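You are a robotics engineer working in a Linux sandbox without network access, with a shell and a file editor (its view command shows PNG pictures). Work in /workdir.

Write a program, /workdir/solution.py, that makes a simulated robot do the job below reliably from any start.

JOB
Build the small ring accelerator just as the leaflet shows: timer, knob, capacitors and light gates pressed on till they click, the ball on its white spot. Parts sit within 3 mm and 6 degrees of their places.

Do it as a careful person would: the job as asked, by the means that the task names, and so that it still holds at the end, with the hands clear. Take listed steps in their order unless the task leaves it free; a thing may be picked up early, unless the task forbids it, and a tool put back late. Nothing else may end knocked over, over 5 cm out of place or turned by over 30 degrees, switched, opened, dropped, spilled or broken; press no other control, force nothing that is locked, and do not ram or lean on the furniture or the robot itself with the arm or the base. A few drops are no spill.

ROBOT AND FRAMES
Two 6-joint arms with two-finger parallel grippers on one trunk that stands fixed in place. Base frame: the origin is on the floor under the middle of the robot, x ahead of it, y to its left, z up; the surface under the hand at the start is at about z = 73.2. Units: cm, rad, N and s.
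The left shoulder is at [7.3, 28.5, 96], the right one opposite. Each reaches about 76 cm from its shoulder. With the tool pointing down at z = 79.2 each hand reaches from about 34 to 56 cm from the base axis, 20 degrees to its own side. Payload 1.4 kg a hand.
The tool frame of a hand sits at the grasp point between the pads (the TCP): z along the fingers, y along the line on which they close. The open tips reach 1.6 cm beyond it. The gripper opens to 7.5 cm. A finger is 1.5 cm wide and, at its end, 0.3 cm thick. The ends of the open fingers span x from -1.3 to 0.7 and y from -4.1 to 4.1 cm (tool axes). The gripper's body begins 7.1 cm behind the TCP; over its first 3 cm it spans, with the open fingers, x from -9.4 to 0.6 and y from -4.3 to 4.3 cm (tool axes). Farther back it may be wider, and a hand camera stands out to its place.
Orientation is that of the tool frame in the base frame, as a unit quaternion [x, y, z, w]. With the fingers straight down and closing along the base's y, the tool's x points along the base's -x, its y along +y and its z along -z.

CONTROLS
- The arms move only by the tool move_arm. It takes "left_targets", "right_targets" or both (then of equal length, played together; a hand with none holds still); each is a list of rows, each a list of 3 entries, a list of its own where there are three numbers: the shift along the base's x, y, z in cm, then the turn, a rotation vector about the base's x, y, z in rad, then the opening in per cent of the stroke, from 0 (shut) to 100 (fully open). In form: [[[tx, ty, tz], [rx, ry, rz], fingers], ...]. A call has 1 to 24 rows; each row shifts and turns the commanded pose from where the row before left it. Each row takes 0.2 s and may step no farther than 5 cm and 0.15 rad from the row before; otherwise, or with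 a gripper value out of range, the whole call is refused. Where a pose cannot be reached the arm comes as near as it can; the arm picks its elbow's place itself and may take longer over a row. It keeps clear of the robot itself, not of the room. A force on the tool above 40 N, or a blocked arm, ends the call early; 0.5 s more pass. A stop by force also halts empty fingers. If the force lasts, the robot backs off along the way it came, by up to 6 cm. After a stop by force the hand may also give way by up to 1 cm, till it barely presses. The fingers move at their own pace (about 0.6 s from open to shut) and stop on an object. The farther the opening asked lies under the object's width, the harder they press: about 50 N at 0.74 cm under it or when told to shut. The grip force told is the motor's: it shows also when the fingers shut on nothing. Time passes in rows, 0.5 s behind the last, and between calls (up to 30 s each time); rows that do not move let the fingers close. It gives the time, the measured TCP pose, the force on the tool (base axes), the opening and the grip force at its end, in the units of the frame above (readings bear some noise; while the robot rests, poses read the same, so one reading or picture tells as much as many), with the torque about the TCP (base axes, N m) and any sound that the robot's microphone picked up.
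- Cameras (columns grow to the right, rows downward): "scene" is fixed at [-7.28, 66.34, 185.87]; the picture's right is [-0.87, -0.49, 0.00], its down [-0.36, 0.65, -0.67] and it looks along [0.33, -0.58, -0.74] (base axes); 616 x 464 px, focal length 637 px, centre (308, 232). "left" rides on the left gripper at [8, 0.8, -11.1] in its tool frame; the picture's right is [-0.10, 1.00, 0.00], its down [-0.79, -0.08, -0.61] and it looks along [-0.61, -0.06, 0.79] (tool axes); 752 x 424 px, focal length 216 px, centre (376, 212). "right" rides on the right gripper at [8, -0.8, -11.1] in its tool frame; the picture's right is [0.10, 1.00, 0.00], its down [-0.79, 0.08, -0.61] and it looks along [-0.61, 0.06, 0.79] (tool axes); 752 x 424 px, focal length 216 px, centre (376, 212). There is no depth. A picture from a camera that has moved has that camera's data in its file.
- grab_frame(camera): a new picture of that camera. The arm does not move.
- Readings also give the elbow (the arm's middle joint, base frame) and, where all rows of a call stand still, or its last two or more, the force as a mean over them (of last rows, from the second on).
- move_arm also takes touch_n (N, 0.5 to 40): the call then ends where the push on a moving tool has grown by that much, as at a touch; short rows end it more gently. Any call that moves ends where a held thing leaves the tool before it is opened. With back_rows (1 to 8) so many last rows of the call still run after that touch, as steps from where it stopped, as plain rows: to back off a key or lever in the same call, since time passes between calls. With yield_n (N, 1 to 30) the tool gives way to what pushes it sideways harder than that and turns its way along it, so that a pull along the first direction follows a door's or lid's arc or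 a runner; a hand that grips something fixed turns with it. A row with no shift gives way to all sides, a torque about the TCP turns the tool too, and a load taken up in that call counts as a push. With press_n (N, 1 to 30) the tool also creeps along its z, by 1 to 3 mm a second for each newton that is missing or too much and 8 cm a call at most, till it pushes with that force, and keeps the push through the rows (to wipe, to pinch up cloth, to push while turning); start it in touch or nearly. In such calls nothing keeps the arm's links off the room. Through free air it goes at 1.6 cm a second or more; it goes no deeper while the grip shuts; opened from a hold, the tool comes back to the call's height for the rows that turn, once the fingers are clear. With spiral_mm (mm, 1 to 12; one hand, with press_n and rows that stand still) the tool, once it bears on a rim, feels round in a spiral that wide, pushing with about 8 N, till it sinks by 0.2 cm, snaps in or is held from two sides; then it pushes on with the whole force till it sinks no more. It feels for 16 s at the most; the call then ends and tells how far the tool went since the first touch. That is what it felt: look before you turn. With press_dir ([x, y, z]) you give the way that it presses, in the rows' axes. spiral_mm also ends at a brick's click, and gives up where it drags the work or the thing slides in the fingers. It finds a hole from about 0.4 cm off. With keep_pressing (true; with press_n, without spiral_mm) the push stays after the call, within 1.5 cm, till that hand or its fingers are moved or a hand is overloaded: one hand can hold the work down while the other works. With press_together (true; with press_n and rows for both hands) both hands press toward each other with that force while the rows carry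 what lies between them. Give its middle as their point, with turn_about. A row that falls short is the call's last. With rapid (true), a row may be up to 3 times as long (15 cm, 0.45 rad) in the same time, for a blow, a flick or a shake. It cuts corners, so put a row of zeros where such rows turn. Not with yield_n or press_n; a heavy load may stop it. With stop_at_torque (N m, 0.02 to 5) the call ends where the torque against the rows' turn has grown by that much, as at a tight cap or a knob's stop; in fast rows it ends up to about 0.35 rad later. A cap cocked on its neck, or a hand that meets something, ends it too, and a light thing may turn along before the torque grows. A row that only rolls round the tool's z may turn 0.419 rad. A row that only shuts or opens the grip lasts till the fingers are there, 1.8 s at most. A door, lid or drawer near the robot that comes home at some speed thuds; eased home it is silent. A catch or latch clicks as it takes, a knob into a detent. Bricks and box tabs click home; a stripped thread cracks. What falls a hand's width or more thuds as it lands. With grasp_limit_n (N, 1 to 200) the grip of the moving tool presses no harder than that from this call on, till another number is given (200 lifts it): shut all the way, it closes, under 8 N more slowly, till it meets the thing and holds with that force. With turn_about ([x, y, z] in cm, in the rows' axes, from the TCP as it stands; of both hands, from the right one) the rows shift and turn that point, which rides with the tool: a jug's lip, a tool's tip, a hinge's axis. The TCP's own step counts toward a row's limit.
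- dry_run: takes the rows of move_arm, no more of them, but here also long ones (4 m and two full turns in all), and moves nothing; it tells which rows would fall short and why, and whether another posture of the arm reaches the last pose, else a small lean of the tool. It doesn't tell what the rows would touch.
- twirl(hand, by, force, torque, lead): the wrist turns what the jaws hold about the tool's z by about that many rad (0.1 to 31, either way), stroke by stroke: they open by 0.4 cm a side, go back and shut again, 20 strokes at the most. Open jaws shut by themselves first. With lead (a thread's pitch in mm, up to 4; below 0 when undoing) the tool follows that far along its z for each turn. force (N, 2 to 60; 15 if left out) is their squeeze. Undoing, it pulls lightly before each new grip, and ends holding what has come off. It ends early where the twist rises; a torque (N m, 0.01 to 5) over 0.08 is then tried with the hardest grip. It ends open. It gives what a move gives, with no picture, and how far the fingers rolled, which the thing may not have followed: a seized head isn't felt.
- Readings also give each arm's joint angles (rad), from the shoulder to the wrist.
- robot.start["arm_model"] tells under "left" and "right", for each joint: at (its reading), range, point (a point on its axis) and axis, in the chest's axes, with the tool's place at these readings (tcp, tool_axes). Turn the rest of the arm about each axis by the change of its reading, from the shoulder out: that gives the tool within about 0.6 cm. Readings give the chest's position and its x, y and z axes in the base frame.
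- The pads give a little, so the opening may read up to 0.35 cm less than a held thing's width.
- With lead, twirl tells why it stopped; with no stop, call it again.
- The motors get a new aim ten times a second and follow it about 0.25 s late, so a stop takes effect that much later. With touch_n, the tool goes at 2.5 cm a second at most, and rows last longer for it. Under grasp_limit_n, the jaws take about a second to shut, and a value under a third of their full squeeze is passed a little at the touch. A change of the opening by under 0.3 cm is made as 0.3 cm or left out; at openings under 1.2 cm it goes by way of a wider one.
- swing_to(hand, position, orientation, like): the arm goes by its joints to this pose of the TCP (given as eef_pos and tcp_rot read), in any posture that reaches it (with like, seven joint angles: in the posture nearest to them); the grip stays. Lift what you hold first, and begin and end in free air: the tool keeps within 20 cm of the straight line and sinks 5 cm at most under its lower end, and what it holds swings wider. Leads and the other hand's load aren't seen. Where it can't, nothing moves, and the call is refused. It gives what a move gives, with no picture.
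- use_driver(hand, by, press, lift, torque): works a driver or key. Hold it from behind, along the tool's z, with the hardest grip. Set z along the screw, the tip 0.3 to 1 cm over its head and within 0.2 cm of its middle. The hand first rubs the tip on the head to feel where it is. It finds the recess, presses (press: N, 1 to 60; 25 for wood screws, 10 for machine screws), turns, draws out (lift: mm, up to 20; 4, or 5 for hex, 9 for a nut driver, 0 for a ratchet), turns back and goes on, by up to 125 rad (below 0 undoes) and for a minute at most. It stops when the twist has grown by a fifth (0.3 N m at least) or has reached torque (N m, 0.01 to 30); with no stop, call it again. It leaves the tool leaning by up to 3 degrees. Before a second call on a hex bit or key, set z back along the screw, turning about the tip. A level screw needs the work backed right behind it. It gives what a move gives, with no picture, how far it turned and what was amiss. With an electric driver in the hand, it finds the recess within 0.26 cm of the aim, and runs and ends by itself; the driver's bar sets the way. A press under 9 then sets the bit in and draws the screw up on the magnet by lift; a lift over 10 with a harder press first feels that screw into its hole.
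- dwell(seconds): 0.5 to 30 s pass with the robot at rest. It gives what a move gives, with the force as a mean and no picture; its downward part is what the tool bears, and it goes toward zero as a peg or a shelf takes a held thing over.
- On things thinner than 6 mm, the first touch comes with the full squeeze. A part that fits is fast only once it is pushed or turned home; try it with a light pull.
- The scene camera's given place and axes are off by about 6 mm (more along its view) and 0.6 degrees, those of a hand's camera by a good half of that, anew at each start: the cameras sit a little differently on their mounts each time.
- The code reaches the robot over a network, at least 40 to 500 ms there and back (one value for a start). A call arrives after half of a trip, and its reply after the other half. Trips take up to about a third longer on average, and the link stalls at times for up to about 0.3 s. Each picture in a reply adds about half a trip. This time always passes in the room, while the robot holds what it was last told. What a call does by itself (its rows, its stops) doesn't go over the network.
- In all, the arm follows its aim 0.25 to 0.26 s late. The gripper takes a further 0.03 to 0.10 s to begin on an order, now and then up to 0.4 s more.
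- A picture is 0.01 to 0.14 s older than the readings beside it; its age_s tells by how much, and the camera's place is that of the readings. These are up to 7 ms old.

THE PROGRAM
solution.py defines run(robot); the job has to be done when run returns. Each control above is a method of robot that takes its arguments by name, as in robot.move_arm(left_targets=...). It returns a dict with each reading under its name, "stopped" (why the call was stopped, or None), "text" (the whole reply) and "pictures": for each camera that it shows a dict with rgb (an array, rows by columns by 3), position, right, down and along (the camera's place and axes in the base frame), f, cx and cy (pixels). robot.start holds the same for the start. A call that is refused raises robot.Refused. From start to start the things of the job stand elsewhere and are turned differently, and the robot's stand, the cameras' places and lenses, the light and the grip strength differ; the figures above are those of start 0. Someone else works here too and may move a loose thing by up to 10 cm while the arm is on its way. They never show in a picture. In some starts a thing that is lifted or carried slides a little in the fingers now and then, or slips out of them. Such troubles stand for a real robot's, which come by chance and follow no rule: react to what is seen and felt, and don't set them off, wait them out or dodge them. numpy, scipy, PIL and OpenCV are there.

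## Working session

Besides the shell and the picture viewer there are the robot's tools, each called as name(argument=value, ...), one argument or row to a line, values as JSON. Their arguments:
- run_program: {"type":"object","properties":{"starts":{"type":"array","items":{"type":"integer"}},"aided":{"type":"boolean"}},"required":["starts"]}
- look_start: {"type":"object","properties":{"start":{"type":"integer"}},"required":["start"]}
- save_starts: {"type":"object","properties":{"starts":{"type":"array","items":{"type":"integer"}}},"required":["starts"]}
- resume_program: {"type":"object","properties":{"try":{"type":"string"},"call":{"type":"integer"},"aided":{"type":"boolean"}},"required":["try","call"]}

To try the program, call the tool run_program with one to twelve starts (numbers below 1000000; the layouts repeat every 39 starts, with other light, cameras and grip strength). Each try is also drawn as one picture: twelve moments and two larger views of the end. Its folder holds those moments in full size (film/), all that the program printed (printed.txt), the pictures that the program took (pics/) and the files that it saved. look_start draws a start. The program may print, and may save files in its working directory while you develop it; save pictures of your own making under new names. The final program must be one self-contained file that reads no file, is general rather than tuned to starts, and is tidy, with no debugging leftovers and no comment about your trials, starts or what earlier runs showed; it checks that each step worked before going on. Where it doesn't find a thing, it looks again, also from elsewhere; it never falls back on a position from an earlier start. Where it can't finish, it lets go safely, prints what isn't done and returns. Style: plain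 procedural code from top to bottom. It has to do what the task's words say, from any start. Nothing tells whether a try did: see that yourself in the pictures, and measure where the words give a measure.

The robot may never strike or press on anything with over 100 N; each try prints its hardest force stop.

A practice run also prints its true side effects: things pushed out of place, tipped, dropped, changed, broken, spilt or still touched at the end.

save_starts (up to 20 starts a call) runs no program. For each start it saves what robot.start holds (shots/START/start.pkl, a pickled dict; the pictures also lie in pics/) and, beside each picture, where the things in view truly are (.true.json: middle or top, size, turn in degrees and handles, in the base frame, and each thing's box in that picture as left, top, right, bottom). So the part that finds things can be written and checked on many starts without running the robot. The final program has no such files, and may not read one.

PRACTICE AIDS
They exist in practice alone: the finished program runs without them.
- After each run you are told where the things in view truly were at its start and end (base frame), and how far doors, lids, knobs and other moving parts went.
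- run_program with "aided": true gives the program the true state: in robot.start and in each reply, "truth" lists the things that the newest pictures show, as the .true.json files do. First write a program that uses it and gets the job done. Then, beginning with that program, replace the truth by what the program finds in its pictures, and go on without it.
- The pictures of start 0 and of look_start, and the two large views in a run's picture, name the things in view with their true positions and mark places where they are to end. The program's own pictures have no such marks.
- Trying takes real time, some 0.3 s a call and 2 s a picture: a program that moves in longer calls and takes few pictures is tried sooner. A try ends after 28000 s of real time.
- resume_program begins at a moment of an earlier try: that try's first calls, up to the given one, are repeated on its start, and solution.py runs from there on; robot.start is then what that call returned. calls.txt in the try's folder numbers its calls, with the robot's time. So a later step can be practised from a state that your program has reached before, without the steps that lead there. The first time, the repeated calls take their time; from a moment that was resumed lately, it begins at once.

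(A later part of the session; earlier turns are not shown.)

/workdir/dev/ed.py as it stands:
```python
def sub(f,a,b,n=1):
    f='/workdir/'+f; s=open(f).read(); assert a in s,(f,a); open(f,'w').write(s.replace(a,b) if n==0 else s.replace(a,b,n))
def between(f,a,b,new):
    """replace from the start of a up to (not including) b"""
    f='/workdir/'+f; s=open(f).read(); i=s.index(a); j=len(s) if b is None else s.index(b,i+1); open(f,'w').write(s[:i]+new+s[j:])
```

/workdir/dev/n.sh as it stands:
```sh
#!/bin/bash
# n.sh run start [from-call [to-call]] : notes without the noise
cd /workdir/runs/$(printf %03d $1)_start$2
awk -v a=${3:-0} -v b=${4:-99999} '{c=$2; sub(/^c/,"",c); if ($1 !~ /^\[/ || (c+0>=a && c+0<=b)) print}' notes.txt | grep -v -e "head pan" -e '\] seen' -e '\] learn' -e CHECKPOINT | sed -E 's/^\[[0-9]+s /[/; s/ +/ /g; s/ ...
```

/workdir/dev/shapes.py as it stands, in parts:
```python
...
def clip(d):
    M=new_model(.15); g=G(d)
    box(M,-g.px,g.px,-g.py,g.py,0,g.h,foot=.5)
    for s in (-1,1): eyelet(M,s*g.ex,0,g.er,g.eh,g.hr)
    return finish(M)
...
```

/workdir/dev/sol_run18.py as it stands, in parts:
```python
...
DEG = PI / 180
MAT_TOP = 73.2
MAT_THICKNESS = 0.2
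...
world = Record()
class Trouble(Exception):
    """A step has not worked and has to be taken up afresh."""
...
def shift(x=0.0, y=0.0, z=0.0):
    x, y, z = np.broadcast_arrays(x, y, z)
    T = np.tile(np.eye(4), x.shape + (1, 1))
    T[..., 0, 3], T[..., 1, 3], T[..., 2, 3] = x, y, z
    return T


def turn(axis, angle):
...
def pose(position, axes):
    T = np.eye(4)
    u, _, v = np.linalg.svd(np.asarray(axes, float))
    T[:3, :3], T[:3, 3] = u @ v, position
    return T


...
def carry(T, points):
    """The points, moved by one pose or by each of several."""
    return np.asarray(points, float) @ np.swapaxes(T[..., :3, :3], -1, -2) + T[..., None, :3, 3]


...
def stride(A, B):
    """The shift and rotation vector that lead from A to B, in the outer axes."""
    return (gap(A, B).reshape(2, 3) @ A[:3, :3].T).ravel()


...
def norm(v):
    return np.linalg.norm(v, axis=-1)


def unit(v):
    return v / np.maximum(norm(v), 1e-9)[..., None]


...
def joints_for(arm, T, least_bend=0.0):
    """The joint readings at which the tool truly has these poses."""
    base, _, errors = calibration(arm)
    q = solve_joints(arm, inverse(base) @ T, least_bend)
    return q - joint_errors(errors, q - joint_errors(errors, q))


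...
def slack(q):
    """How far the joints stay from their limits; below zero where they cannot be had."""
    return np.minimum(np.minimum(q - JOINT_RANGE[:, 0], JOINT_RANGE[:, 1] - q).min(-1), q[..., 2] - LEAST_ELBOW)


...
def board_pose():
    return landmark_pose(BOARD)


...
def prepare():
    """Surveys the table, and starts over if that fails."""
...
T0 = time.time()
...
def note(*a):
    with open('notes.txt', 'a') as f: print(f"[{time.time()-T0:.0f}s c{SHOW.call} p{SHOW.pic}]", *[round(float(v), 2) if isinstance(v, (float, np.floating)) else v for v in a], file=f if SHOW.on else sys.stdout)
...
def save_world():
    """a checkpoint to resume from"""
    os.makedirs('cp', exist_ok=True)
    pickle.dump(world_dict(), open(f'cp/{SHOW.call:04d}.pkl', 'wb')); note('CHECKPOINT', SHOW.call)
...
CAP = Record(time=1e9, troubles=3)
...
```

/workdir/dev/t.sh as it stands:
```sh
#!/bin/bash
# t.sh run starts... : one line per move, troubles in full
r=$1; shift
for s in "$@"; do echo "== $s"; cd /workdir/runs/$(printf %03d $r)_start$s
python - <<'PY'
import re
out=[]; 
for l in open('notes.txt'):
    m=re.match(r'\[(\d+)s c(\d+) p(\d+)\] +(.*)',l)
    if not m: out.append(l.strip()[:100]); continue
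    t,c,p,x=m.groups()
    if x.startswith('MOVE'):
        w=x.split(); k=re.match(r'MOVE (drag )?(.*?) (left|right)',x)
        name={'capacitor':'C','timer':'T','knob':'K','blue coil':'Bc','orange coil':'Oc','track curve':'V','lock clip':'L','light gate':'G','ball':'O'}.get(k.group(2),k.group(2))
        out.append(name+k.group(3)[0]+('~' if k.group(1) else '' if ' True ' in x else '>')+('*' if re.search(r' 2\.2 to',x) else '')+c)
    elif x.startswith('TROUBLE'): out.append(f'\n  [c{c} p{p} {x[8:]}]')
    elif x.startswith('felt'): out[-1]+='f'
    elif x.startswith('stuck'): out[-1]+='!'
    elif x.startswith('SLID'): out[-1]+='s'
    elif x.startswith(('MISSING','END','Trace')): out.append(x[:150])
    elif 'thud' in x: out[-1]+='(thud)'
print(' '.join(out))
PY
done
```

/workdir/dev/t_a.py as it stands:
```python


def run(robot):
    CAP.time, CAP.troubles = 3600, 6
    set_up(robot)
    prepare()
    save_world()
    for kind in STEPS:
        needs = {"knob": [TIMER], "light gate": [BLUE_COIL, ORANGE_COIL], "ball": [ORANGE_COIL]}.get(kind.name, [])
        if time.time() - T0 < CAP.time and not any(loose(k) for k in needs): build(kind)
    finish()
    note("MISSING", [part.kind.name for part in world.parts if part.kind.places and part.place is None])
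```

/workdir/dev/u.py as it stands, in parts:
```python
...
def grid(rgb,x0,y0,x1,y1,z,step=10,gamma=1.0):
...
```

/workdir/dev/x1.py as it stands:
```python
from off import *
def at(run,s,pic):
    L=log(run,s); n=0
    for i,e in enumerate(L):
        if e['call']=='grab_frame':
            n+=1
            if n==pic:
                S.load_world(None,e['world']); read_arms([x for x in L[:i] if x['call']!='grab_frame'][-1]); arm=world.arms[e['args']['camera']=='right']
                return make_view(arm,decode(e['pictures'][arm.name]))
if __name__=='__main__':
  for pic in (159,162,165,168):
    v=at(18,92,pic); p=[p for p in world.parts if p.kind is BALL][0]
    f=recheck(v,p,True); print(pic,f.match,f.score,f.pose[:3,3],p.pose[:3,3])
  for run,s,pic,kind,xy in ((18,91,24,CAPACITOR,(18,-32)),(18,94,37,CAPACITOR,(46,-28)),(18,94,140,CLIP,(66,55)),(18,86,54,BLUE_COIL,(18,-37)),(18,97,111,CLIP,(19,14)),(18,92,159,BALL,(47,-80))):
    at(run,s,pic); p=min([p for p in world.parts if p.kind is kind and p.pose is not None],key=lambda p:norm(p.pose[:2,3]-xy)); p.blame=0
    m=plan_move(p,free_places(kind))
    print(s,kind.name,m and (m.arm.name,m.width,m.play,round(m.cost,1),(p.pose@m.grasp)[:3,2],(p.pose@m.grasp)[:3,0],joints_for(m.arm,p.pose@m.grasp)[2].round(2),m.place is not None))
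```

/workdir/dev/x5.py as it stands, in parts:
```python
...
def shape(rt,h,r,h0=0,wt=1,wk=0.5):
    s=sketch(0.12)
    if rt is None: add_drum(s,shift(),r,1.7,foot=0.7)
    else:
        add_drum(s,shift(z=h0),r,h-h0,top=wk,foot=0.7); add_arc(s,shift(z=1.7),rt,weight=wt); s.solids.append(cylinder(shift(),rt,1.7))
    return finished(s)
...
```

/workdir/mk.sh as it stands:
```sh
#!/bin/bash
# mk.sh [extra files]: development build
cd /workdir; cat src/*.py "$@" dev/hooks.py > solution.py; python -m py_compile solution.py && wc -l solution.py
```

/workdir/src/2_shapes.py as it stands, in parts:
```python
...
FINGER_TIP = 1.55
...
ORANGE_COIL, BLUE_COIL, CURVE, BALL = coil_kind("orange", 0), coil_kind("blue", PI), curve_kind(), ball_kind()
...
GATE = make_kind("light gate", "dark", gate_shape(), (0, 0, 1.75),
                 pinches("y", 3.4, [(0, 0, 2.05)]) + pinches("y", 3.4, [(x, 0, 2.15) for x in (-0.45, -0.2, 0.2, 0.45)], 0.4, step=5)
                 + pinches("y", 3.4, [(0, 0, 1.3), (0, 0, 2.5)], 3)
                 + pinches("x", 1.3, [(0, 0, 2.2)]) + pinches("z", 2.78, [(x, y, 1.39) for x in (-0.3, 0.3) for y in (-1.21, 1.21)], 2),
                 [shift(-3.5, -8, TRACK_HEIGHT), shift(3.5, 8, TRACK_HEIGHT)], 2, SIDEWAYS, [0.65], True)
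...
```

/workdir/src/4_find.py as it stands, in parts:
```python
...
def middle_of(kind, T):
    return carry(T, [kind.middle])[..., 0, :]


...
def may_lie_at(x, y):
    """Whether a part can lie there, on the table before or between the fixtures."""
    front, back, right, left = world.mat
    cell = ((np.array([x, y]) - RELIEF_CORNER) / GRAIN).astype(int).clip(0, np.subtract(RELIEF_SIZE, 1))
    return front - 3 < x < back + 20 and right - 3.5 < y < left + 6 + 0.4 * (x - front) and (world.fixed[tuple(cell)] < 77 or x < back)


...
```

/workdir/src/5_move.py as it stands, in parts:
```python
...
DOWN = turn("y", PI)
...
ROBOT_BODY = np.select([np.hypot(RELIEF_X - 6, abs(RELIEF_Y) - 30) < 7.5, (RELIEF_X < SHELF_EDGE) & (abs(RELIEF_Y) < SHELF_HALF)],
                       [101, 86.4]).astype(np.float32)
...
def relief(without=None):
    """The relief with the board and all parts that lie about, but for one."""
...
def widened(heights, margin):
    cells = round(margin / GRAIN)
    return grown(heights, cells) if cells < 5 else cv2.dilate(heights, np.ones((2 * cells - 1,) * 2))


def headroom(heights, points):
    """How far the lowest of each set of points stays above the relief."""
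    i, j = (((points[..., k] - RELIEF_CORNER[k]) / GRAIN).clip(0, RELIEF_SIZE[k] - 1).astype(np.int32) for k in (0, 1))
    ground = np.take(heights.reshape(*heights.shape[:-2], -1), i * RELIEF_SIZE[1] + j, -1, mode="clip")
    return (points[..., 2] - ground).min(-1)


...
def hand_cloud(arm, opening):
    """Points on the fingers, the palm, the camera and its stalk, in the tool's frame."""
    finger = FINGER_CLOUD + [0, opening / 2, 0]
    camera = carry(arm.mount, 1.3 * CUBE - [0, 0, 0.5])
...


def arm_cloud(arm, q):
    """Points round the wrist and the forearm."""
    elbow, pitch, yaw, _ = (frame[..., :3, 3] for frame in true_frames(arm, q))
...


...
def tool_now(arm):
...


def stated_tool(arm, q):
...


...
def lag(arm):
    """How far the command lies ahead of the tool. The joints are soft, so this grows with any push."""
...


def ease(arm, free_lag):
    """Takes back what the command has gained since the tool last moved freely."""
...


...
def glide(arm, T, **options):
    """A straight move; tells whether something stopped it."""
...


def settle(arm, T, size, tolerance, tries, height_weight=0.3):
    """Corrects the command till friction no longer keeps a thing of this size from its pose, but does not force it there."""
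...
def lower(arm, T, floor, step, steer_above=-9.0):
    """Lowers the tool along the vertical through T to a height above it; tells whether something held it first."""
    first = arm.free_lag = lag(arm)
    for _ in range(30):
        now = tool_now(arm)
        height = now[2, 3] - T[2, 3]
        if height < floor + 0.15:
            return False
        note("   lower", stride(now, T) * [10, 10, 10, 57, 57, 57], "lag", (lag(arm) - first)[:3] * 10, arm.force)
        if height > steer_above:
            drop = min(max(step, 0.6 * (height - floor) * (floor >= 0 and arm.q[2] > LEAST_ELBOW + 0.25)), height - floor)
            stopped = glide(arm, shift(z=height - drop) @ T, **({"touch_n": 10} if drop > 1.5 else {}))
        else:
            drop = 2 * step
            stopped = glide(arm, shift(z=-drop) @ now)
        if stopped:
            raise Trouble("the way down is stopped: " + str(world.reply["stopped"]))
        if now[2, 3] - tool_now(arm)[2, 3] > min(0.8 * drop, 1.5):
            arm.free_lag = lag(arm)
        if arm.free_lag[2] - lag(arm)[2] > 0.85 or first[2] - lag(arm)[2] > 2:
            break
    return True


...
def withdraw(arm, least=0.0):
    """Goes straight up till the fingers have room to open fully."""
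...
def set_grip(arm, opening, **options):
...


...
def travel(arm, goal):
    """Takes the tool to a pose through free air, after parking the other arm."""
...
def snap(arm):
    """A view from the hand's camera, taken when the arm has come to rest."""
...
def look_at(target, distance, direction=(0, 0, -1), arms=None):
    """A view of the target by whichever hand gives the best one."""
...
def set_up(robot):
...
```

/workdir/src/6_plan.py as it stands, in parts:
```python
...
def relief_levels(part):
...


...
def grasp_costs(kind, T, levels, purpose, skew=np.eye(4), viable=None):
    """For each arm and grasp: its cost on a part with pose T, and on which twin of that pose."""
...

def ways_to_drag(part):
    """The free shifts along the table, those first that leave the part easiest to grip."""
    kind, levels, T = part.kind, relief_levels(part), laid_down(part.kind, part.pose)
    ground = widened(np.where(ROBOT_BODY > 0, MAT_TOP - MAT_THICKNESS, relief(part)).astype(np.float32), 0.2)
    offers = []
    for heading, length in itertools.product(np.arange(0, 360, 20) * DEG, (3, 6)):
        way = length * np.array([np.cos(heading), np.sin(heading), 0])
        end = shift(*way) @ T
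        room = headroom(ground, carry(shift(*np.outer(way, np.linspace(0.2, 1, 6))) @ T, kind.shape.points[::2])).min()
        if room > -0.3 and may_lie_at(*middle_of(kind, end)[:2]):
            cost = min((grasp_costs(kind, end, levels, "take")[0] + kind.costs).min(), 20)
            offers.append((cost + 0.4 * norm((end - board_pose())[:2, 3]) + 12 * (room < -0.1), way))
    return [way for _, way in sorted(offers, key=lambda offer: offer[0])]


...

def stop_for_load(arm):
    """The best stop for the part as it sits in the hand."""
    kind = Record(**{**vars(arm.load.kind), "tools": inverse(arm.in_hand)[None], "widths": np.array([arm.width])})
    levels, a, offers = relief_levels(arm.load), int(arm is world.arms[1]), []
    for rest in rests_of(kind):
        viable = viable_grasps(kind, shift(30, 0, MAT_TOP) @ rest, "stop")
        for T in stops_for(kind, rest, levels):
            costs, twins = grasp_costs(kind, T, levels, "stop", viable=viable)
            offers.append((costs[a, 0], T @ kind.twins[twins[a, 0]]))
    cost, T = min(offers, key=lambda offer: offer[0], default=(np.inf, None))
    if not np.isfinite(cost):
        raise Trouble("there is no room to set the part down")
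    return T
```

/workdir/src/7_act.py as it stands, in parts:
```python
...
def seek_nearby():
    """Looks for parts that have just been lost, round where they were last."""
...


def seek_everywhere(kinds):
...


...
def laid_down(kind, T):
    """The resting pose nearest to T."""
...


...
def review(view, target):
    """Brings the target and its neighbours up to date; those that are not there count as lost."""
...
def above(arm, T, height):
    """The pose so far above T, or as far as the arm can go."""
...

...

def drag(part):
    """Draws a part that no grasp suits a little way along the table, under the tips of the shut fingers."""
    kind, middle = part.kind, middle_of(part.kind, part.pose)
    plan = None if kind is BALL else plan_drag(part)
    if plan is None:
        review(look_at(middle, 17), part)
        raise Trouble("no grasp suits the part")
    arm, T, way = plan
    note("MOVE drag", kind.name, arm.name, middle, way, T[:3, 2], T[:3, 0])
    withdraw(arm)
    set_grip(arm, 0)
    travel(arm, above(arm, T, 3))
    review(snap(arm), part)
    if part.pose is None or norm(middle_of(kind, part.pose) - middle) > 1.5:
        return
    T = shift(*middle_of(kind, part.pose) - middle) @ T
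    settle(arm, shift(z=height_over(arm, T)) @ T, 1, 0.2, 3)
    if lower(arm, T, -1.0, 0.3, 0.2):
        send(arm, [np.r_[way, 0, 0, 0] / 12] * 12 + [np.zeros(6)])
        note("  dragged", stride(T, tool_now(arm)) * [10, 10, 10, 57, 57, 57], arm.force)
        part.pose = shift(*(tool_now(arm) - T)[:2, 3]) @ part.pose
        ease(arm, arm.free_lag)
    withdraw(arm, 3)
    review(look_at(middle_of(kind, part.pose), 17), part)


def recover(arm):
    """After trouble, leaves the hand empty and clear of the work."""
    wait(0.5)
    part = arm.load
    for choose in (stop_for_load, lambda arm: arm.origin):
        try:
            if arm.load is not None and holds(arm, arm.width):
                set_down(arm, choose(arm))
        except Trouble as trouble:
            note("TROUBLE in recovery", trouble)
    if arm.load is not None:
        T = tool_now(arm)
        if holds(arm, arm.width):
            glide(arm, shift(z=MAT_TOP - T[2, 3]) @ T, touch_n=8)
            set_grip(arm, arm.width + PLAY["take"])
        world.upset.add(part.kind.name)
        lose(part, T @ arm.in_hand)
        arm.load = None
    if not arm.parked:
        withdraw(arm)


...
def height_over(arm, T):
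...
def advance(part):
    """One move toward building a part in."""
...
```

```bash
cd /workdir/dev; cat > e1.py <<'E'
from ed import *
sub('src/5_move.py','lag(arm)[2] > 0.85 or first','lag(arm)[2] > (0.85 if arm.force[2] > 1.5 else 1.5) or first')
between('src/6_plan.py','def ways_to_drag(part):','def stop_for_load','''def ways_to_push(part):
    """The free shifts along the table with their costs, those first that leave the part easiest to grip."""
    kind, levels, T = part.kind, relief_levels(part), laid_down(part.kind, part.pose)
    ground = widened(np.where(ROBOT_BODY > 0, MAT_TOP - MAT_THICKNESS, relief(part)).astype(np.float32), 0.2)
    offers = []
    for heading, length in itertools.product(np.arange(0, 360, 20) * DEG, (3, 5)):
        way = length * np.array([np.cos(heading), np.sin(heading), 0])
        end = shift(*way) @ T
        room = headroom(ground, carry(shift(*np.outer(way, np.linspace(0.2, 1, 6))) @ T, kind.shape.points[::2])).min()
        if room > -0.3 and may_lie_at(*middle_of(kind, end)[:2]):
            cost = min((grasp_costs(kind, end, levels, "take")[0] + kind.costs).min(), 12)
            offers.append((0.3 * cost + 0.4 * norm((end - board_pose())[:2, 3]) + 2 * (room < -0.1), way))
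    return sorted(offers, key=lambda offer: offer[0])


def plan_push(part):
    """The arm, the tool pose with the shut fingertips as low as they go behind the part, and the shift to push it by."""
    kind, middle = part.kind, middle_of(part.kind, part.pose)
    heights, others = widened(relief(), 0.2), widened(relief(part), 0.4)
    yaw, lean, roll, behind = (grid.ravel() for grid in np.meshgrid(
        np.arange(0, 360, 15) * DEG, np.array([15, 35, 48, 55, 60]) * DEG, np.arange(0, 360, 30) * DEG, np.arange(0.5, kind.radius + 2, 0.5)))
    turns = turn("z", yaw) @ turn("y", lean) @ DOWN @ turn("z", roll) @ shift(z=0.6 - FINGER_TIP)
    offers = []
    for (way_cost, way), arm in itertools.product(ways_to_push(part)[:12], world.arms):
        hand, tools = hand_cloud(arm, 0), shift(*(middle - np.outer(behind, unit(way))).T) @ turns
        k = np.flatnonzero(slack(joints_for(arm, tools)) > 0.04)
        lifts = 0.1 - headroom(heights, carry(tools[k], hand[hand[:, 2] > -2.2]))
        tools = shift(z=lifts) @ tools[k]
        q = joints_for(arm, np.array([tools, shift(*way) @ tools, shift(z=1.5) @ tools]))
        costs = way_cost + 4 * lifts.clip(0) + 0.3 * behind[k] + lean[k] ** 2 + 8 * (0.3 - slack(q).min(0)).clip(0)
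        k = np.argsort(np.where(slack(q).min(0) > 0.04, costs, np.inf))[:min((slack(q).min(0) > 0.04).sum(), 1500)]
        body = hand[hand[:, 2] < -0.5]
        rooms = [headroom(others, carry(shift(*share * way) @ tools[k], body)) for share in (0, 0.5, 1)]
        rooms += [headroom(ROBOT_BODY, carry(stated_tool(arm, q[0, k]), hand)), headroom(others, arm_cloud(arm, q[0, k]))]
        offers += [(costs[i], arm, tools[i], way) for i in k[np.min(rooms, 0) > 0.4][:1]]
    return min(offers, key=lambda offer: offer[0])[1:] if offers else None


''')
between('src/7_act.py','def drag(part):','def recover','''def push(part):
    """Pushes a part that no grasp suits a little way along the table with the tips of the shut fingers."""
    kind, middle, before = part.kind, middle_of(part.kind, part.pose), part.pose
    plan = None if kind is BALL else plan_push(part)
    if plan is None:
        review(look_at(middle, 17), part)
        raise Trouble("no grasp suits the part")
    arm, T, way = plan
    note("MOVE drag", kind.name, arm.name, middle, way, T[:3, 2], T[:3, 0], carry(T, [(0, 0, FINGER_TIP)])[0] - middle)
    withdraw(arm)
    set_grip(arm, 0)
    travel(arm, above(arm, T, 3))
    review(snap(arm), part)
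    if part.pose is None or norm(middle_of(kind, part.pose) - middle) > 1.5:
        return
    T = shift(*middle_of(kind, part.pose) - middle) @ T
    settle(arm, shift(z=height_over(arm, T)) @ T, 1, 0.2, 3)
    lower(arm, T, -0.3, 0.6)
    T, first = pose(np.r_[T[:2, 3], tool_now(arm)[2, 3]], T[:3, :3]), lag(arm)
    for share in np.linspace(0.25, 1, 4):
        if glide(arm, shift(*share * way) @ T) or norm((lag(arm) - first)[:3]) > 2.5:
            break
        note("  dragged", stride(T, tool_now(arm)) * [10, 10, 10, 57, 57, 57], arm.force)
    ease(arm, arm.free_lag)
    part.pose = shift(*0.5 * (tool_now(arm) - T)[:2, 3]) @ part.pose
    withdraw(arm, 3)
    review(look_at(middle_of(kind, part.pose), 17), part)


''')
sub('src/7_act.py','    kind, middle, before = part.kind, middle_of(part.kind, part.pose), part.pose\n    plan =','    kind, middle = part.kind, middle_of(part.kind, part.pose)\n    plan =')
sub('src/7_act.py','        drag(part)','        push(part)')
E
python e1.py; grep -n 'push' ../src/7_act.py | head -20; cd ..; ./mk.sh dev/t_a.py; cd dev; cat > x2.py <<'E'
from x1 import *
import time
for run,s,pic,xy in ((18,97,140,(58,-78)),(18,97,146,(58,-78)),(18,97,156,(58,-78)),(16,5,158,(68,-65)),(16,54,150,(69,-66)),(16,54,154,(69,-66))):
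    v=at(run,s,pic+1); p=min([p for p in world.parts if p.kind is GATE and p.pose is not None],key=lambda p:norm(p.pose[:2,3]-xy)); p.blame=0
    t=time.time(); r=plan_push(p); m=middle_of(GATE,p.pose)
    print(s,m,p.pose[:3,2],round(time.time()-t,1),r and (r[2],carry(r[1],[(0,0,FINGER_TIP)])[0]-m,r[1][:3,2],joints_for(r[0],r[1])))
E
python x2.py
```

```text
278:def push(part):
281:    plan = None if kind is BALL else plan_push(part)
369:def feel_in(arm, T, floor, push):
377:        step[2] = arm.free_lag[2] - push - lag(arm)[2]
422:            # A capacitor needs a push from its socket's rim on, so a light touch does not find the socket.
526:        push(part)
2598 solution.py
97 [ 58.51 -78.23  73.66] [ 0.57 -0.82 -0.  ] 1.4 (array([-0.87,  4.92,  0.  ]), array([ 0.71, -1.74,  0.89]), array([ 0.75, -0.43, -0.5 ]), array([-0.75,  1.46,  0.8 , -0.17,  1.38, -1.71]))
97 [ 58.29 -79.02  73.65] [ 0.85 -0.53  0.  ] 1.5 (array([-0.87,  4.92,  0.  ]), array([ 0.54, -0.75,  1.01]), array([ 0.75, -0.43, -0.5 ]), array([-0.75,  1.43,  0.86, -0.2 ,  1.38, -1.71]))
97 [ 56.8  -78.15  73.68] [ 0.6  -0.8  -0.02] 1.6 (array([2.5 , 4.33, 0.  ]), array([-1.25, -3.02, -0.33]), array([ 0.41, -0.71, -0.57]), array([-0.82,  1.41,  0.9 , -0.12,  1.76,  1.67]))
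5 [ 67.69 -64.83  73.65] [-0.83  0.55 -0.  ] 1.4 (array([0.87, 4.92, 0.  ]), array([-0.26, -3.79, -0.3 ]), array([ 0.58, -0.58, -0.57]), array([-0.58,  1.46,  0.78, -0.07,  1.72,  1.63]))
54 [ 69.2  -66.16  73.6 ] [-0.27 -0.96 -0.  ] 1.4 (array([2.3 , 1.93, 0.  ]), array([-2.72, -2.92, -0.2 ]), array([ 0.58, -0.58, -0.57]), array([-0.62,  1.38,  0.95, -0.13,  1.74,  1.7 ]))
54 [ 70.88 -62.2   73.64] [ 0.32 -0.95 -0.  ] 1.1 (array([-0.87,  4.92,  0.  ]), array([ 0.94, -2.6 ,  0.05]), array([ 0.84, -0.22, -0.5 ]), array([-0.5 ,  1.54,  0.61, -0.03,  1.39, -1.13]))
```

```bash
cd /workdir/dev; cat > e1.py <<'E'
from ed import *
between('src/6_plan.py','def ways_to_push(part):','def plan_push','''def ways_to_push(part):
    """The free shifts along the table that leave a part easier to grip, with their costs, the best ones first."""
    kind, levels, T = part.kind, relief_levels(part), laid_down(part.kind, part.pose)
    ground = widened(np.where(ROBOT_BODY > 0, MAT_TOP - MAT_THICKNESS, relief(part)).astype(np.float32), 0.2)

    def cost_at(end):
        reach = min(norm((end - arm.base)[:2, 3]) for arm in world.arms)
        grasp = min((grasp_costs(kind, end, levels, "take")[0] + kind.costs + part.blame).min(), 15)
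        return max(reach - 60, 0) + 0.15 * (grasp + norm((end - board_pose())[:2, 3]))

    offers, staying = [], cost_at(T)
    for heading, length in itertools.product(np.arange(0, 360, 15) * DEG, (3, 5)):
        way = length * np.array([np.cos(heading), np.sin(heading), 0])
        end = shift(*way) @ T
        room = headroom(ground, carry(shift(*np.outer(way, np.linspace(0.2, 1, 6))) @ T, kind.shape.points[::2])).min()
        if room > -0.3 and may_lie_at(*middle_of(kind, end)[:2]):
            gain = staying - cost_at(end)
            offers += [(2 * (room < -0.1) - gain, way)] * int(gain > 0.1 * length)
    return sorted(offers, key=lambda offer: offer[0])


''')
sub('src/6_plan.py','ways_to_push(part)[:12]','ways_to_push(part)[:20]')
E
python e1.py; cd ..; ./mk.sh dev/t_a.py; cd dev; python x2.py
```

```text
2604 solution.py
97 [ 58.51 -78.23  73.66] [ 0.57 -0.82 -0.  ] 1.8 (array([0., 5., 0.]), array([ 0.45, -2.76,  0.57]), array([ 0.75, -0.43, -0.5 ]), array([-0.76,  1.51,  0.72, -0.13,  1.36, -1.72]))
97 [ 58.29 -79.02  73.65] [ 0.85 -0.53  0.  ] 1.7 (array([0., 5., 0.]), array([ 0.26, -0.95,  1.01]), array([ 0.43, -0.75, -0.5 ]), array([-0.76,  1.43,  0.87, -0.2 ,  1.82,  1.69]))
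97 [ 56.8  -78.15  73.68] [ 0.6  -0.8  -0.02] 2.1 (array([-1.29,  4.83,  0.  ]), array([ 1.02, -3.32, -0.13]), array([ 0.41, -0.71, -0.57]), array([-0.79,  1.52,  0.63,  0.03,  1.78,  1.69]))
5 [ 67.69 -64.83  73.65] [-0.83  0.55 -0.  ] 1.8 (array([0., 5., 0.]), array([ 0.35, -3.85, -0.3 ]), array([ 0.58, -0.58, -0.57]), array([-0.57,  1.5 ,  0.7 , -0.03,  1.72,  1.64]))
54 [ 69.2  -66.16  73.6 ] [-0.27 -0.96 -0.  ] 1.9 (array([-4.33,  2.5 ,  0.  ]), array([ 0.93, -0.38,  1.02]), array([ 0.84, -0.22, -0.5 ]), array([-0.54,  1.43,  0.87, -0.18,  1.36, -1.67]))
54 [ 70.88 -62.2   73.64] [ 0.32 -0.95 -0.  ] 1.6 (array([-1.29,  4.83,  0.  ]), array([ 1.15, -2.55,  0.05]), array([ 0.84, -0.22, -0.5 ]), array([-0.5 ,  1.55,  0.57, -0.01,  1.4 , -1.13]))
```

```bash
cd /workdir; cat > dev/t_c.py <<'E'


def run(robot):
    CAP.time, CAP.troubles = 1200, 16
    set_up(robot)
    prepare()
    save_world()
    far = max([p for p in world.parts if p.kind is GATE and p.pose is not None], key=lambda p: norm(p.pose[:2, 3] - [6, -30]))
    for _ in range(14):
        if far.stops or time.time() - T0 > CAP.time: break
        try:
            seek_nearby()
            if far.pose is None: seek_everywhere([GATE])
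            else: advance(far)
        except Trouble as trouble:
            note("TROUBLE", trouble)
            for arm in world.arms: recover(arm)
    note("MISSING", far.stops)
E
./mk.sh dev/t_c.py
```

```text
2610 solution.py
```

run_program(
  starts=[44,122,93,132,58,136],
  aided=true,
)

```text
start 44: the program ran to its end; ended at 242 s after 141 calls; force stops 1, the hardest at 40 N; side effects: none; picture: runs/019_start44/film.png
truly, at the start (base frame, cm): ring board middle [46.2, -19.5, 74.7], turned -90.0 degrees; track curve middle [30.4, 14.4, 74.5], turned 169.0 degrees; track curve middle [40.7, 8.8, 74.5], turned 0.0 degrees; track curve middle [52.7, 15.0, 74.5], turned -92.0 degrees; track curve middle [68.0, 15.7, 74.4], turned -3.0 degrees; orange coil stage middle [46.3, -47.6, 75.6], turned -170.0 degrees; blue coil stage middle [32.5, -45.0, 75.6], turned 85.0 degrees; lock clip middle [35.1, 28.3, 74.9], turned -76.0 degrees; lock clip middle [53.1, 25.8, 74.9], turned 179.0 degrees; lock clip middle [60.0, 22.1, 74.9], turned -138.0 degrees; lock clip middle [41.6, 23.3, 74.9], turned -92.0 degrees; lock clip middle [48.0, 31.8, 74.8], turned -131.0 degrees; lock clip middle [50.6, 4.2, 74.9], turned -36.0 degrees; running ball middle [60.3, -55.2, 73.9], turned 40.0 degrees; light gate middle [65.3, -57.5, 73.9], turned -9.0 degrees; light gate middle [68.6, -64.3, 73.7], turned -32.0 degrees
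truly, at the end (base frame, cm): ring board middle [46.2, -19.5, 74.7], turned -90.0 degrees; track curve middle [30.4, 14.4, 74.5], turned 169.0 degrees; track curve middle [40.7, 8.8, 74.5], turned 0.0 degrees; track curve middle [52.7, 15.0, 74.5], turned -92.0 degrees; track curve middle [68.0, 15.7, 74.4], turned -3.0 degrees; orange coil stage middle [46.3, -47.6, 75.6], turned -170.0 degrees; blue coil stage middle [32.5, -45.0, 75.6], turned 85.0 degrees; lock clip middle [35.1, 28.3, 74.9], turned -76.0 degrees; lock clip middle [53.1, 25.8, 74.9], turned 179.0 degrees; lock clip middle [60.0, 22.1, 74.9], turned -138.0 degrees; lock clip middle [41.6, 23.3, 74.9], turned -92.0 degrees; lock clip middle [48.0, 31.8, 74.8], turned -131.0 degrees; lock clip middle [50.6, 4.2, 74.9], turned -36.0 degrees; light gate middle [65.3, -57.5, 73.9], turned -9.0 degrees; light gate middle [34.7, -58.0, 74.6], turned -148.0 degrees; film capacitor middle [42.7, -68.7, 74.3], turned -90.0 degrees

start 122: the program ran to its end; ended at 120 s after 81 calls; force stops 0; side effects: none; picture: runs/019_start122/film.png
truly, at the start (base frame, cm): ring board middle [46.2, -19.5, 74.7], turned -90.0 degrees; track curve middle [30.4, 14.4, 74.5], turned 169.0 degrees; track curve middle [40.7, 8.8, 74.5], turned 0.0 degrees; track curve middle [52.7, 15.0, 74.5], turned -92.0 degrees; track curve middle [68.0, 15.7, 74.4], turned -3.0 degrees; orange coil stage middle [46.3, -47.6, 75.6], turned -170.0 degrees; blue coil stage middle [32.5, -45.0, 75.6], turned 85.0 degrees; lock clip middle [35.1, 28.3, 74.9], turned -76.0 degrees; lock clip middle [53.1, 25.8, 74.9], turned 179.0 degrees; lock clip middle [60.0, 22.1, 74.9], turned -138.0 degrees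; lock clip middle [41.6, 23.3, 74.9], turned -92.0 degrees; lock clip middle [48.0, 31.8, 74.8], turned -131.0 degrees; lock clip middle [50.6, 4.2, 74.9], turned -36.0 degrees; running ball middle [60.3, -55.2, 73.9], turned 40.0 degrees; light gate middle [65.3, -57.5, 73.9], turned -9.0 degrees; light gate middle [68.6, -64.3, 73.7], turned -32.0 degrees
truly, at the end (base frame, cm): ring board middle [46.2, -19.5, 74.7], turned -90.0 degrees; track curve middle [30.4, 14.4, 74.5], turned 169.0 degrees; track curve middle [40.7, 8.8, 74.5], turned 0.0 degrees; track curve middle [52.7, 15.0, 74.5], turned -92.0 degrees; track curve middle [68.0, 15.7, 74.4], turned -3.0 degrees; orange coil stage middle [46.3, -47.6, 75.6], turned -170.0 degrees; blue coil stage middle [32.5, -45.0, 75.6], turned 85.0 degrees; lock clip middle [35.1, 28.3, 74.9], turned -76.0 degrees; lock clip middle [53.1, 25.8, 74.9], turned 179.0 degrees; lock clip middle [60.0, 22.1, 74.9], turned -138.0 degrees; lock clip middle [41.6, 23.3, 74.9], turned -92.0 degrees; lock clip middle [48.0, 31.8, 74.8], turned -131.0 degrees; lock clip middle [50.6, 4.2, 74.9], turned -36.0 degrees; light gate middle [65.3, -57.5, 73.9], turned -9.0 degrees; light gate middle [32.3, 3.4, 74.6], turned -60.0 degrees; film capacitor middle [42.7, -68.7, 74.3], turned -90.0 degrees

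start 93: the program ran to its end; ended at 450 s after 294 calls; force stops 0; side effects: none; picture: runs/019_start93/film.png
truly, at the start (base frame, cm): ring board middle [46.7, -19.3, 74.7], turned -90.0 degrees; track curve middle [46.0, 30.0, 74.5], turned 111.0 degrees; track curve middle [34.3, 7.3, 74.5], turned -136.0 degrees; track curve middle [55.2, 14.0, 74.5], turned -63.0 degrees; track curve middle [67.3, 21.0, 74.4], turned -179.0 degrees; orange coil stage middle [37.8, -59.0, 75.6], turned 117.0 degrees; blue coil stage middle [33.6, -45.6, 75.6], turned -57.0 degrees; lock clip middle [35.8, 18.2, 74.9], turned 139.0 degrees; lock clip middle [42.5, 19.3, 74.9], turned 171.0 degrees; lock clip middle [44.4, 3.3, 74.9], turned -71.0 degrees; lock clip middle [29.1, 27.9, 74.9], turned -77.0 degrees; lock clip middle [58.5, 23.8, 74.9], turned -49.0 degrees; lock clip middle [55.7, 2.8, 74.9], turned 1.0 degrees; running ball middle [44.6, -45.1, 73.9], turned -84.0 degrees; light gate middle [48.4, -52.6, 73.9], turned 20.0 degrees; light gate middle [67.8, -66.2, 73.7], turned 73.0 degrees
truly, at the end (base frame, cm): ring board middle [46.7, -19.3, 74.7], turned -90.0 degrees; track curve middle [46.0, 30.0, 74.5], turned 111.0 degrees; track curve middle [34.3, 7.3, 74.5], turned -136.0 degrees; track curve middle [55.2, 14.0, 74.5], turned -63.0 degrees; track curve middle [67.3, 21.0, 74.4], turned -179.0 degrees; orange coil stage middle [37.8, -59.0, 75.6], turned 117.0 degrees; blue coil stage middle [33.6, -45.6, 75.6], turned -57.0 degrees; lock clip middle [35.8, 18.2, 74.9], turned 139.0 degrees; lock clip middle [42.5, 19.3, 74.9], turned 171.0 degrees; lock clip middle [44.4, 3.3, 74.9], turned -71.0 degrees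; lock clip middle [29.1, 27.9, 74.9], turned -77.0 degrees; lock clip middle [58.5, 23.8, 74.9], turned -49.0 degrees; lock clip middle [55.7, 2.8, 74.9], turned 1.0 degrees; running ball middle [44.6, -45.1, 73.9], turned -84.0 degrees; light gate middle [68.7, -58.9, 73.7], turned 60.0 degrees; film capacitor middle [60.0, -43.6, 74.3], turned -167.0 degrees

start 132: the program ran to its end; ended at 227 s after 161 calls; force stops 0; side effects: none; picture: runs/019_start132/film.png
truly, at the start (base frame, cm): ring board middle [46.7, -19.3, 74.7], turned -90.0 degrees; track curve middle [46.0, 30.0, 74.5], turned 111.0 degrees; track curve middle [34.3, 7.3, 74.5], turned -136.0 degrees; track curve middle [55.2, 14.0, 74.5], turned -63.0 degrees; track curve middle [67.3, 21.0, 74.4], turned -179.0 degrees; orange coil stage middle [37.8, -59.0, 75.6], turned 117.0 degrees; blue coil stage middle [33.6, -45.6, 75.6], turned -57.0 degrees; lock clip middle [35.8, 18.2, 74.9], turned 139.0 degrees; lock clip middle [42.5, 19.3, 74.9], turned 171.0 degrees; lock clip middle [44.4, 3.3, 74.9], turned -71.0 degrees; lock clip middle [29.1, 27.9, 74.9], turned -77.0 degrees; lock clip middle [58.5, 23.8, 74.9], turned -49.0 degrees; lock clip middle [55.7, 2.8, 74.9], turned 1.0 degrees; running ball middle [44.6, -45.1, 73.9], turned -84.0 degrees; light gate middle [48.4, -52.6, 73.9], turned 20.0 degrees; light gate middle [67.8, -66.2, 73.7], turned 73.0 degrees
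truly, at the end (base frame, cm): ring board middle [46.7, -19.3, 74.7], turned -90.0 degrees; track curve middle [46.0, 30.0, 74.5], turned 111.0 degrees; track curve middle [34.3, 7.3, 74.5], turned -136.0 degrees; track curve middle [55.2, 14.0, 74.5], turned -63.0 degrees; track curve middle [67.3, 21.0, 74.4], turned -179.0 degrees; orange coil stage middle [37.8, -59.0, 75.6], turned 117.0 degrees; blue coil stage middle [33.6, -45.6, 75.6], turned -57.0 degrees; lock clip middle [35.8, 18.2, 74.9], turned 139.0 degrees; lock clip middle [42.5, 19.3, 74.9], turned 171.0 degrees; lock clip middle [44.4, 3.3, 74.9], turned -71.0 degrees; lock clip middle [29.1, 27.9, 74.9], turned -77.0 degrees; lock clip middle [58.5, 23.8, 74.9], turned -49.0 degrees; lock clip middle [55.7, 2.8, 74.9], turned 1.0 degrees; light gate middle [48.4, -52.6, 73.9], turned 20.0 degrees; light gate middle [43.0, 12.7, 73.9], turned 119.0 degrees; film capacitor middle [60.0, -43.6, 74.3], turned -167.0 degrees

start 58: the program ran to its end; ended at 183 s after 98 calls; force stops 0; side effects: none; picture: runs/019_start58/film.png
truly, at the start (base frame, cm): ring board middle [33.4, -29.7, 74.7], turned -91.0 degrees; track curve middle [24.2, 1.2, 74.5], turned -170.0 degrees; track curve middle [51.1, 23.2, 74.4], turned 161.0 degrees; track curve middle [38.4, -3.8, 74.5], turned -54.0 degrees; track curve middle [57.6, 5.6, 74.4], turned -173.0 degrees; orange coil stage middle [39.3, -55.8, 75.6], turned -81.0 degrees; blue coil stage middle [24.3, -56.1, 75.6], turned -169.0 degrees; lock clip middle [28.7, 19.4, 74.9], turned 132.0 degrees; lock clip middle [43.1, 6.6, 74.9], turned 67.0 degrees; lock clip middle [19.8, 13.9, 74.9], turned 26.0 degrees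; lock clip middle [52.5, -8.3, 74.9], turned -10.0 degrees; lock clip middle [32.6, 6.3, 74.9], turned 38.0 degrees; lock clip middle [31.9, 11.8, 74.9], turned -67.0 degrees; running ball middle [31.8, -64.4, 73.9], turned -140.0 degrees; light gate middle [58.4, -78.1, 73.7], turned 131.0 degrees; light gate middle [50.5, -43.7, 73.9], turned -21.0 degrees
truly, at the end (base frame, cm): ring board middle [33.4, -29.7, 74.7], turned -91.0 degrees; track curve middle [24.2, 1.2, 74.5], turned -170.0 degrees; track curve middle [51.1, 23.2, 74.4], turned 161.0 degrees; track curve middle [38.4, -3.8, 74.5], turned -54.0 degrees; track curve middle [57.6, 5.6, 74.4], turned -173.0 degrees; orange coil stage middle [39.3, -55.8, 75.6], turned -81.0 degrees; blue coil stage middle [24.3, -56.1, 75.6], turned -169.0 degrees; lock clip middle [28.7, 19.4, 74.9], turned 132.0 degrees; lock clip middle [43.1, 6.6, 74.9], turned 67.0 degrees; lock clip middle [19.8, 13.9, 74.9], turned 26.0 degrees; lock clip middle [52.5, -8.3, 74.9], turned -10.0 degrees; lock clip middle [32.6, 6.3, 74.9], turned 38.0 degrees; lock clip middle [31.9, 11.8, 74.9], turned -67.0 degrees; light gate middle [32.3, 0.9, 73.9], turned -120.0 degrees; light gate middle [50.5, -43.7, 73.9], turned -21.0 degrees; film capacitor middle [24.9, -78.8, 74.3], turned -85.0 degrees

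start 136: the program ran to its end; ended at 157 s after 102 calls; force stops 0; side effects: none; picture: runs/019_start136/film.png
truly, at the start (base frame, cm): ring board middle [33.4, -29.7, 74.7], turned -91.0 degrees; track curve middle [24.2, 1.2, 74.5], turned -170.0 degrees; track curve middle [51.1, 23.2, 74.4], turned 161.0 degrees; track curve middle [38.4, -3.8, 74.5], turned -54.0 degrees; track curve middle [57.6, 5.6, 74.4], turned -173.0 degrees; orange coil stage middle [39.3, -55.8, 75.6], turned -81.0 degrees; blue coil stage middle [24.3, -56.1, 75.6], turned -169.0 degrees; lock clip middle [28.7, 19.4, 74.9], turned 132.0 degrees; lock clip middle [43.1, 6.6, 74.9], turned 67.0 degrees; lock clip middle [19.8, 13.9, 74.9], turned 26.0 degrees; lock clip middle [52.5, -8.3, 74.9], turned -10.0 degrees; lock clip middle [32.6, 6.3, 74.9], turned 38.0 degrees; lock clip middle [31.9, 11.8, 74.9], turned -67.0 degrees; running ball middle [31.8, -64.4, 73.9], turned -140.0 degrees; light gate middle [58.4, -78.1, 73.7], turned 131.0 degrees; light gate middle [50.5, -43.7, 73.9], turned -21.0 degrees
truly, at the end (base frame, cm): ring board middle [33.4, -29.7, 74.7], turned -91.0 degrees; track curve middle [24.2, 1.2, 74.5], turned -170.0 degrees; track curve middle [51.1, 23.2, 74.4], turned 161.0 degrees; track curve middle [38.4, -3.8, 74.5], turned -54.0 degrees; track curve middle [57.6, 5.6, 74.4], turned -173.0 degrees; orange coil stage middle [39.3, -55.8, 75.6], turned -81.0 degrees; blue coil stage middle [24.3, -56.1, 75.6], turned -169.0 degrees; lock clip middle [28.7, 19.4, 74.9], turned 132.0 degrees; lock clip middle [43.1, 6.6, 74.9], turned 67.0 degrees; lock clip middle [19.8, 13.9, 74.9], turned 26.0 degrees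; lock clip middle [52.5, -8.3, 74.9], turned -10.0 degrees; lock clip middle [32.6, 6.3, 74.9], turned 38.0 degrees; lock clip middle [31.9, 11.8, 74.9], turned -67.0 degrees; light gate middle [31.8, 0.6, 73.9], turned -120.0 degrees; light gate middle [50.5, -43.7, 73.9], turned -21.0 degrees; film capacitor middle [24.9, -78.8, 74.3], turned -85.0 degrees
```

```bash
cd /workdir; dev/t.sh 19 44 122 93 132 58 136 | cut -c1-200; for s in 44 93 132 58 136; do echo == $s; dev/n.sh 19 $s | grep -E 'MOVE drag|dragged|recheck light gate True' | awk '/dragged/{d=$0; next} {if(d)print d; d=""; print}' | sed -E 's/(dragged \[[^ ]+ [^ ]+ [^ ]+)[^]]*\]/\1]/; s/recheck light gate True/re/; s/MOVE drag light gate right/DRAG/' | cut -c1-130 | head -24; done
```

```text
== 44
Gr~53 
  [c63 p25 the way down is stopped: stopped in row 1 (right hand): the force on the tool passed its limit at 40 N (the readings are from after the stop); the commanded pose is now the measured one] Gr
== 122
Gr>51s MISSING 1 END cpu 17.11 MB 343
== 93
Gr~65 Gr~89 Gr~113 Gr~134 Gr>152 
  [c160 p38 the part is not between the fingers] Gr>165 
  [c173 p40 the part is not between the fingers] Gr>178 
  [c185 p42 the part is not between the fingers] Gr>190 
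  [c199 p44 the part is not between the fingers] Gr>203 
  [c214 p46 the part is not between the fingers] Gr>219 
  [c229 p48 the part is not between the fingers] Gr>234 
  [c241 p50 the part is not between the fingers] Gr>246 
  [c256 p52 the part is not between the fingers] Gr>261 
  [c271 p54 the part is not between the fingers] Gr>279 
  [c289 p56 the part is not between the fingers] MISSING 0 END cpu 75.26 MB 330
== 132
Gr~62 Gr~83 Gr>*104 
  [c107 p32 the grasp does not suit the part as it lies] Gr~109 Gr>131 MISSING 1 END cpu 36.3 MB 337
== 58
Gr~51 Gr>75 MISSING 1 END cpu 22.3 MB 338
== 136
Gr~52 Gr>75 MISSING 1 END cpu 23.72 MB 341
== 44
[c53 p24] DRAG [67.6 -64.8 73.6] [0. 5. 0.] [0.5 -0.5 -0.5] [0.7 0.7 -0. ] [0.3 -3.8 -0.3 ]
[c56 p25] re 0.7 0.7 [0.1 1.0 0.9 0.6 -1.2 0.8 ]
[c68 p25] DRAG [67.6 -64.8 73.7] [0. 5. 0.] [0.5 -0.5 -0.5] [0.7 0.7 -0. ] [0.3 -3.8 -0.1]
[c71 p26] re 0.7 0.6 [1.3 1.6 -1.1 1.5 2.0 0.3]
[c85 p26] dragged [0.1 49.8 0.8] [3.7 -2.9 -0.3]
[c91 p27] re 0.6 0.6 [14.7 2.2 0.0 -2.0 -0.6 -15.9]
[c91 p27] DRAG [69.5 -61.6 73.6] [-4.8 -1.2 0. ] [0.5 -0.5 -0.5] [0.7 0.7 -0. ] [0.8 -0.2 1. ]
[c94 p28] re 0.7 0.7 [0.1 -0.3 0.5 -0.0 -1.2 0.3]
[c107 p28] dragged [-48.2 -17.6 1.1] [0.7 -0.4 0.7]
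[c113 p29] re 0.6 0.7 [-0.3 3.5 -0.0 -0.0 -0.0 -3.0]
[c115 p30] re 0.8 0.6 [-0.7 0.1 0.5 -0.9 0.4 -0.7]
== 93
[c65 p28] DRAG [69.1 -66.3 73.6] [-3.5 3.5 0. ] [0.6 -0.6 -0.5 ] [0.7 0.7 -0. ] [0.7 -0.7 1.0]
[c68 p29] re 0.8 0.5 [-3.6 -0.8 1.1 0.5 0.2 -1.4]
[c83 p29] dragged [-41.7 35.5 -10.4] [3.2 -1.9 -1. ]
[c89 p30] re 0.7 0.5 [14.0 -8.7 0.6 -0.0 0.7 9.0]
[c89 p30] DRAG [68.4 -65.5 73.8] [-4.3 2.5 0. ] [0.5 -0.5 -0.5] [0.7 0.7 -0. ] [0.7 -0.6 0.9]
[c92 p31] re 0.8 0.6 [1.2 -1.2 -0.3 0.7 -0.2 0.3 ]
[c107 p31] dragged [-46.3 26.0 -8.9] [1.1 0. -0.3]
[c113 p32] re 0.6 0.5 [17.9 -5.8 0.7 -0.4 -0.3 9.6]
[c113 p32] DRAG [68.3 -64.9 73.8] [-2.5 4.3 0. ] [0.8 -0.2 -0.5 ] [-0.4 -0.7 -0.4] [1.7 -2.3 0.1]
[c116 p33] re 0.7 0.6 [1.2 -1.5 -1.9 -0.4 0.6 0.9]
[c128 p33] dragged [-23.8 43.5 0.4] [5.3 -2.7 -1.7]
[c134 p34] re 0.5 0.3 [5.7 15.2 0.5 1.1 0.7 13.0]
[c134 p34] DRAG [68.4 -60.4 73.6] [0.7 2.9 0. ] [0.6 -0.3 -0.6] [0.5 0.8 -0. ] [-0.3 -3.1 -0.3 ]
[c137 p35] re 0.8 0.5 [-0.2 -2.4 2.2 1.9 -1.0 -1.6]
[c146 p35] dragged [7.4 27.9 0.7] [0.6 -2.3 0.9]
[c152 p36] re 0.6 0.7 [14.5 3.0 0.2 -0.0 0.1 -27.8]
[c154 p37] re 0.6 0.7 [2.5 -1.2 -1.8 -2.1 -0.1 -0.7]
[c168 p39] re 0.5 0.7 [-1.5 -0.7 0.2 0.1 -0.3 1.5]
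[c180 p41] re 0.6 0.6 [1.6 -0.9 -0.1 0. 0.2 0.2]
[c192 p43] re 0.6 0.6 [-1.5 2.4 -0.1 -0.0 0.2 -1.2]
[c206 p45] re 0.5 0.7 [1.2 -1.5 0.2 -0.0 -0.1 1.7]
[c221 p47] re 0.6 0.6 [-1.3 -1.1 -0.4 -0.1 -0.1 -2.1]
[c236 p49] re 0.5 0.6 [0.3 1.2 0.7 0.2 -0.1 2.3]
[c248 p51] re 0.6 0.6 [-0.0 -1.5 -0.4 -0.1 0.0 -2.6]
== 132
[c62 p27] DRAG [68.9 -66.0 73.6] [-3.5 3.5 0. ] [0.6 -0.6 -0.5 ] [0.7 0.7 -0. ] [0.7 -0.7 1.0]
[c66 p28] re 0.8 0.6 [-2.0 0.3 2.0 2.7 -0.7 -0.1]
[c77 p28] dragged [-36.1 35.4 -3.4] [1.5 -1.1 -0.6]
[c83 p29] re 0.7 0.5 [8.4 -7.1 0.2 -2.5 1.3 10. ]
[c83 p29] DRAG [68.1 -65.0 73.9 ] [-3.5 3.5 0. ] [0.6 -0.6 -0.5 ] [0.7 0.7 -0. ] [2.1 -2.1 0.5]
[c86 p30] re 0.8 0.6 [4.2 -4.3 -0.7 1.5 -2.7 2.3]
[c98 p30] dragged [-34.3 32.7 2.7] [2.1 -0.2 -0.5]
[c104 p31] re 0.7 0.6 [14.0 17.6 -0.7 -1.3 -0.0 7.7]
[c107 p32] re 0.7 0.6 [2.2 -3.7 -0.9 -0.1 0.4 -0.7]
[c109 p32] DRAG [68.7 -62.5 73.6] [0. 3. 0.] [0.7 -0.4 -0.5] [0.5 0.8 -0. ] [0.4 -2.7 -0.1]
[c112 p33] re 0.8 0.5 [-2.3 1.8 1.8 2.2 0.6 -2.4]
[c124 p33] dragged [0.7 33.1 -0.4] [2.8 -1.6 -1.3]
[c131 p34] re 0.6 0.7 [19.5 2.7 -1.6 -1.2 0.1 -28.4]
[c133 p35] re 0.8 0.7 [-0.1 -2.2 0.3 -0.0 -0.4 -0.0]
== 58
[c51 p23] DRAG [58.5 -77.8 73.6] [-1.2 4.8 0. ] [0.6 -0.6 -0.5 ] [0.7 0.7 -0. ] [0.6 -1.3 0.8]
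[c54 p24] re 0.7 0.7 [-1.1 -3.4 -0.3 0.0 -1.0 2.5]
[c67 p24] dragged [-12.5 47.1 3.0] [2.9 -3.4 -0.5]
[c73 p25] re 0.8 0.7 [-6.9 19.4 -0.2 -0.1 0.3 2.4]
[c77 p27] re 0.8 0.7 [-0.4 1.2 0.0 -0.3 0.6 -0.2]
== 136
[c52 p24] DRAG [58.3 -78.1 73.6] [-3.5 3.5 0. ] [0.7 -0.4 -0.5 ] [-0.5 -0.8 0. ] [1.5 -1.3 0.7]
[c55 p25] re 0.8 0.7 [0.3 -0.8 -0.0 0.1 -0.0 -0.7]
[c69 p25] dragged [-35.2 32.6 2.6] [0. 1.8 2.7]
[c75 p26] re 0.7 0.8 [-0.6 6.9 -0.3 -0.6 -0.5 14.1 ]
[c78 p27] re 0.8 0.7 [2.3 -1.8 1.4 0.2 0.2 0.7]
```

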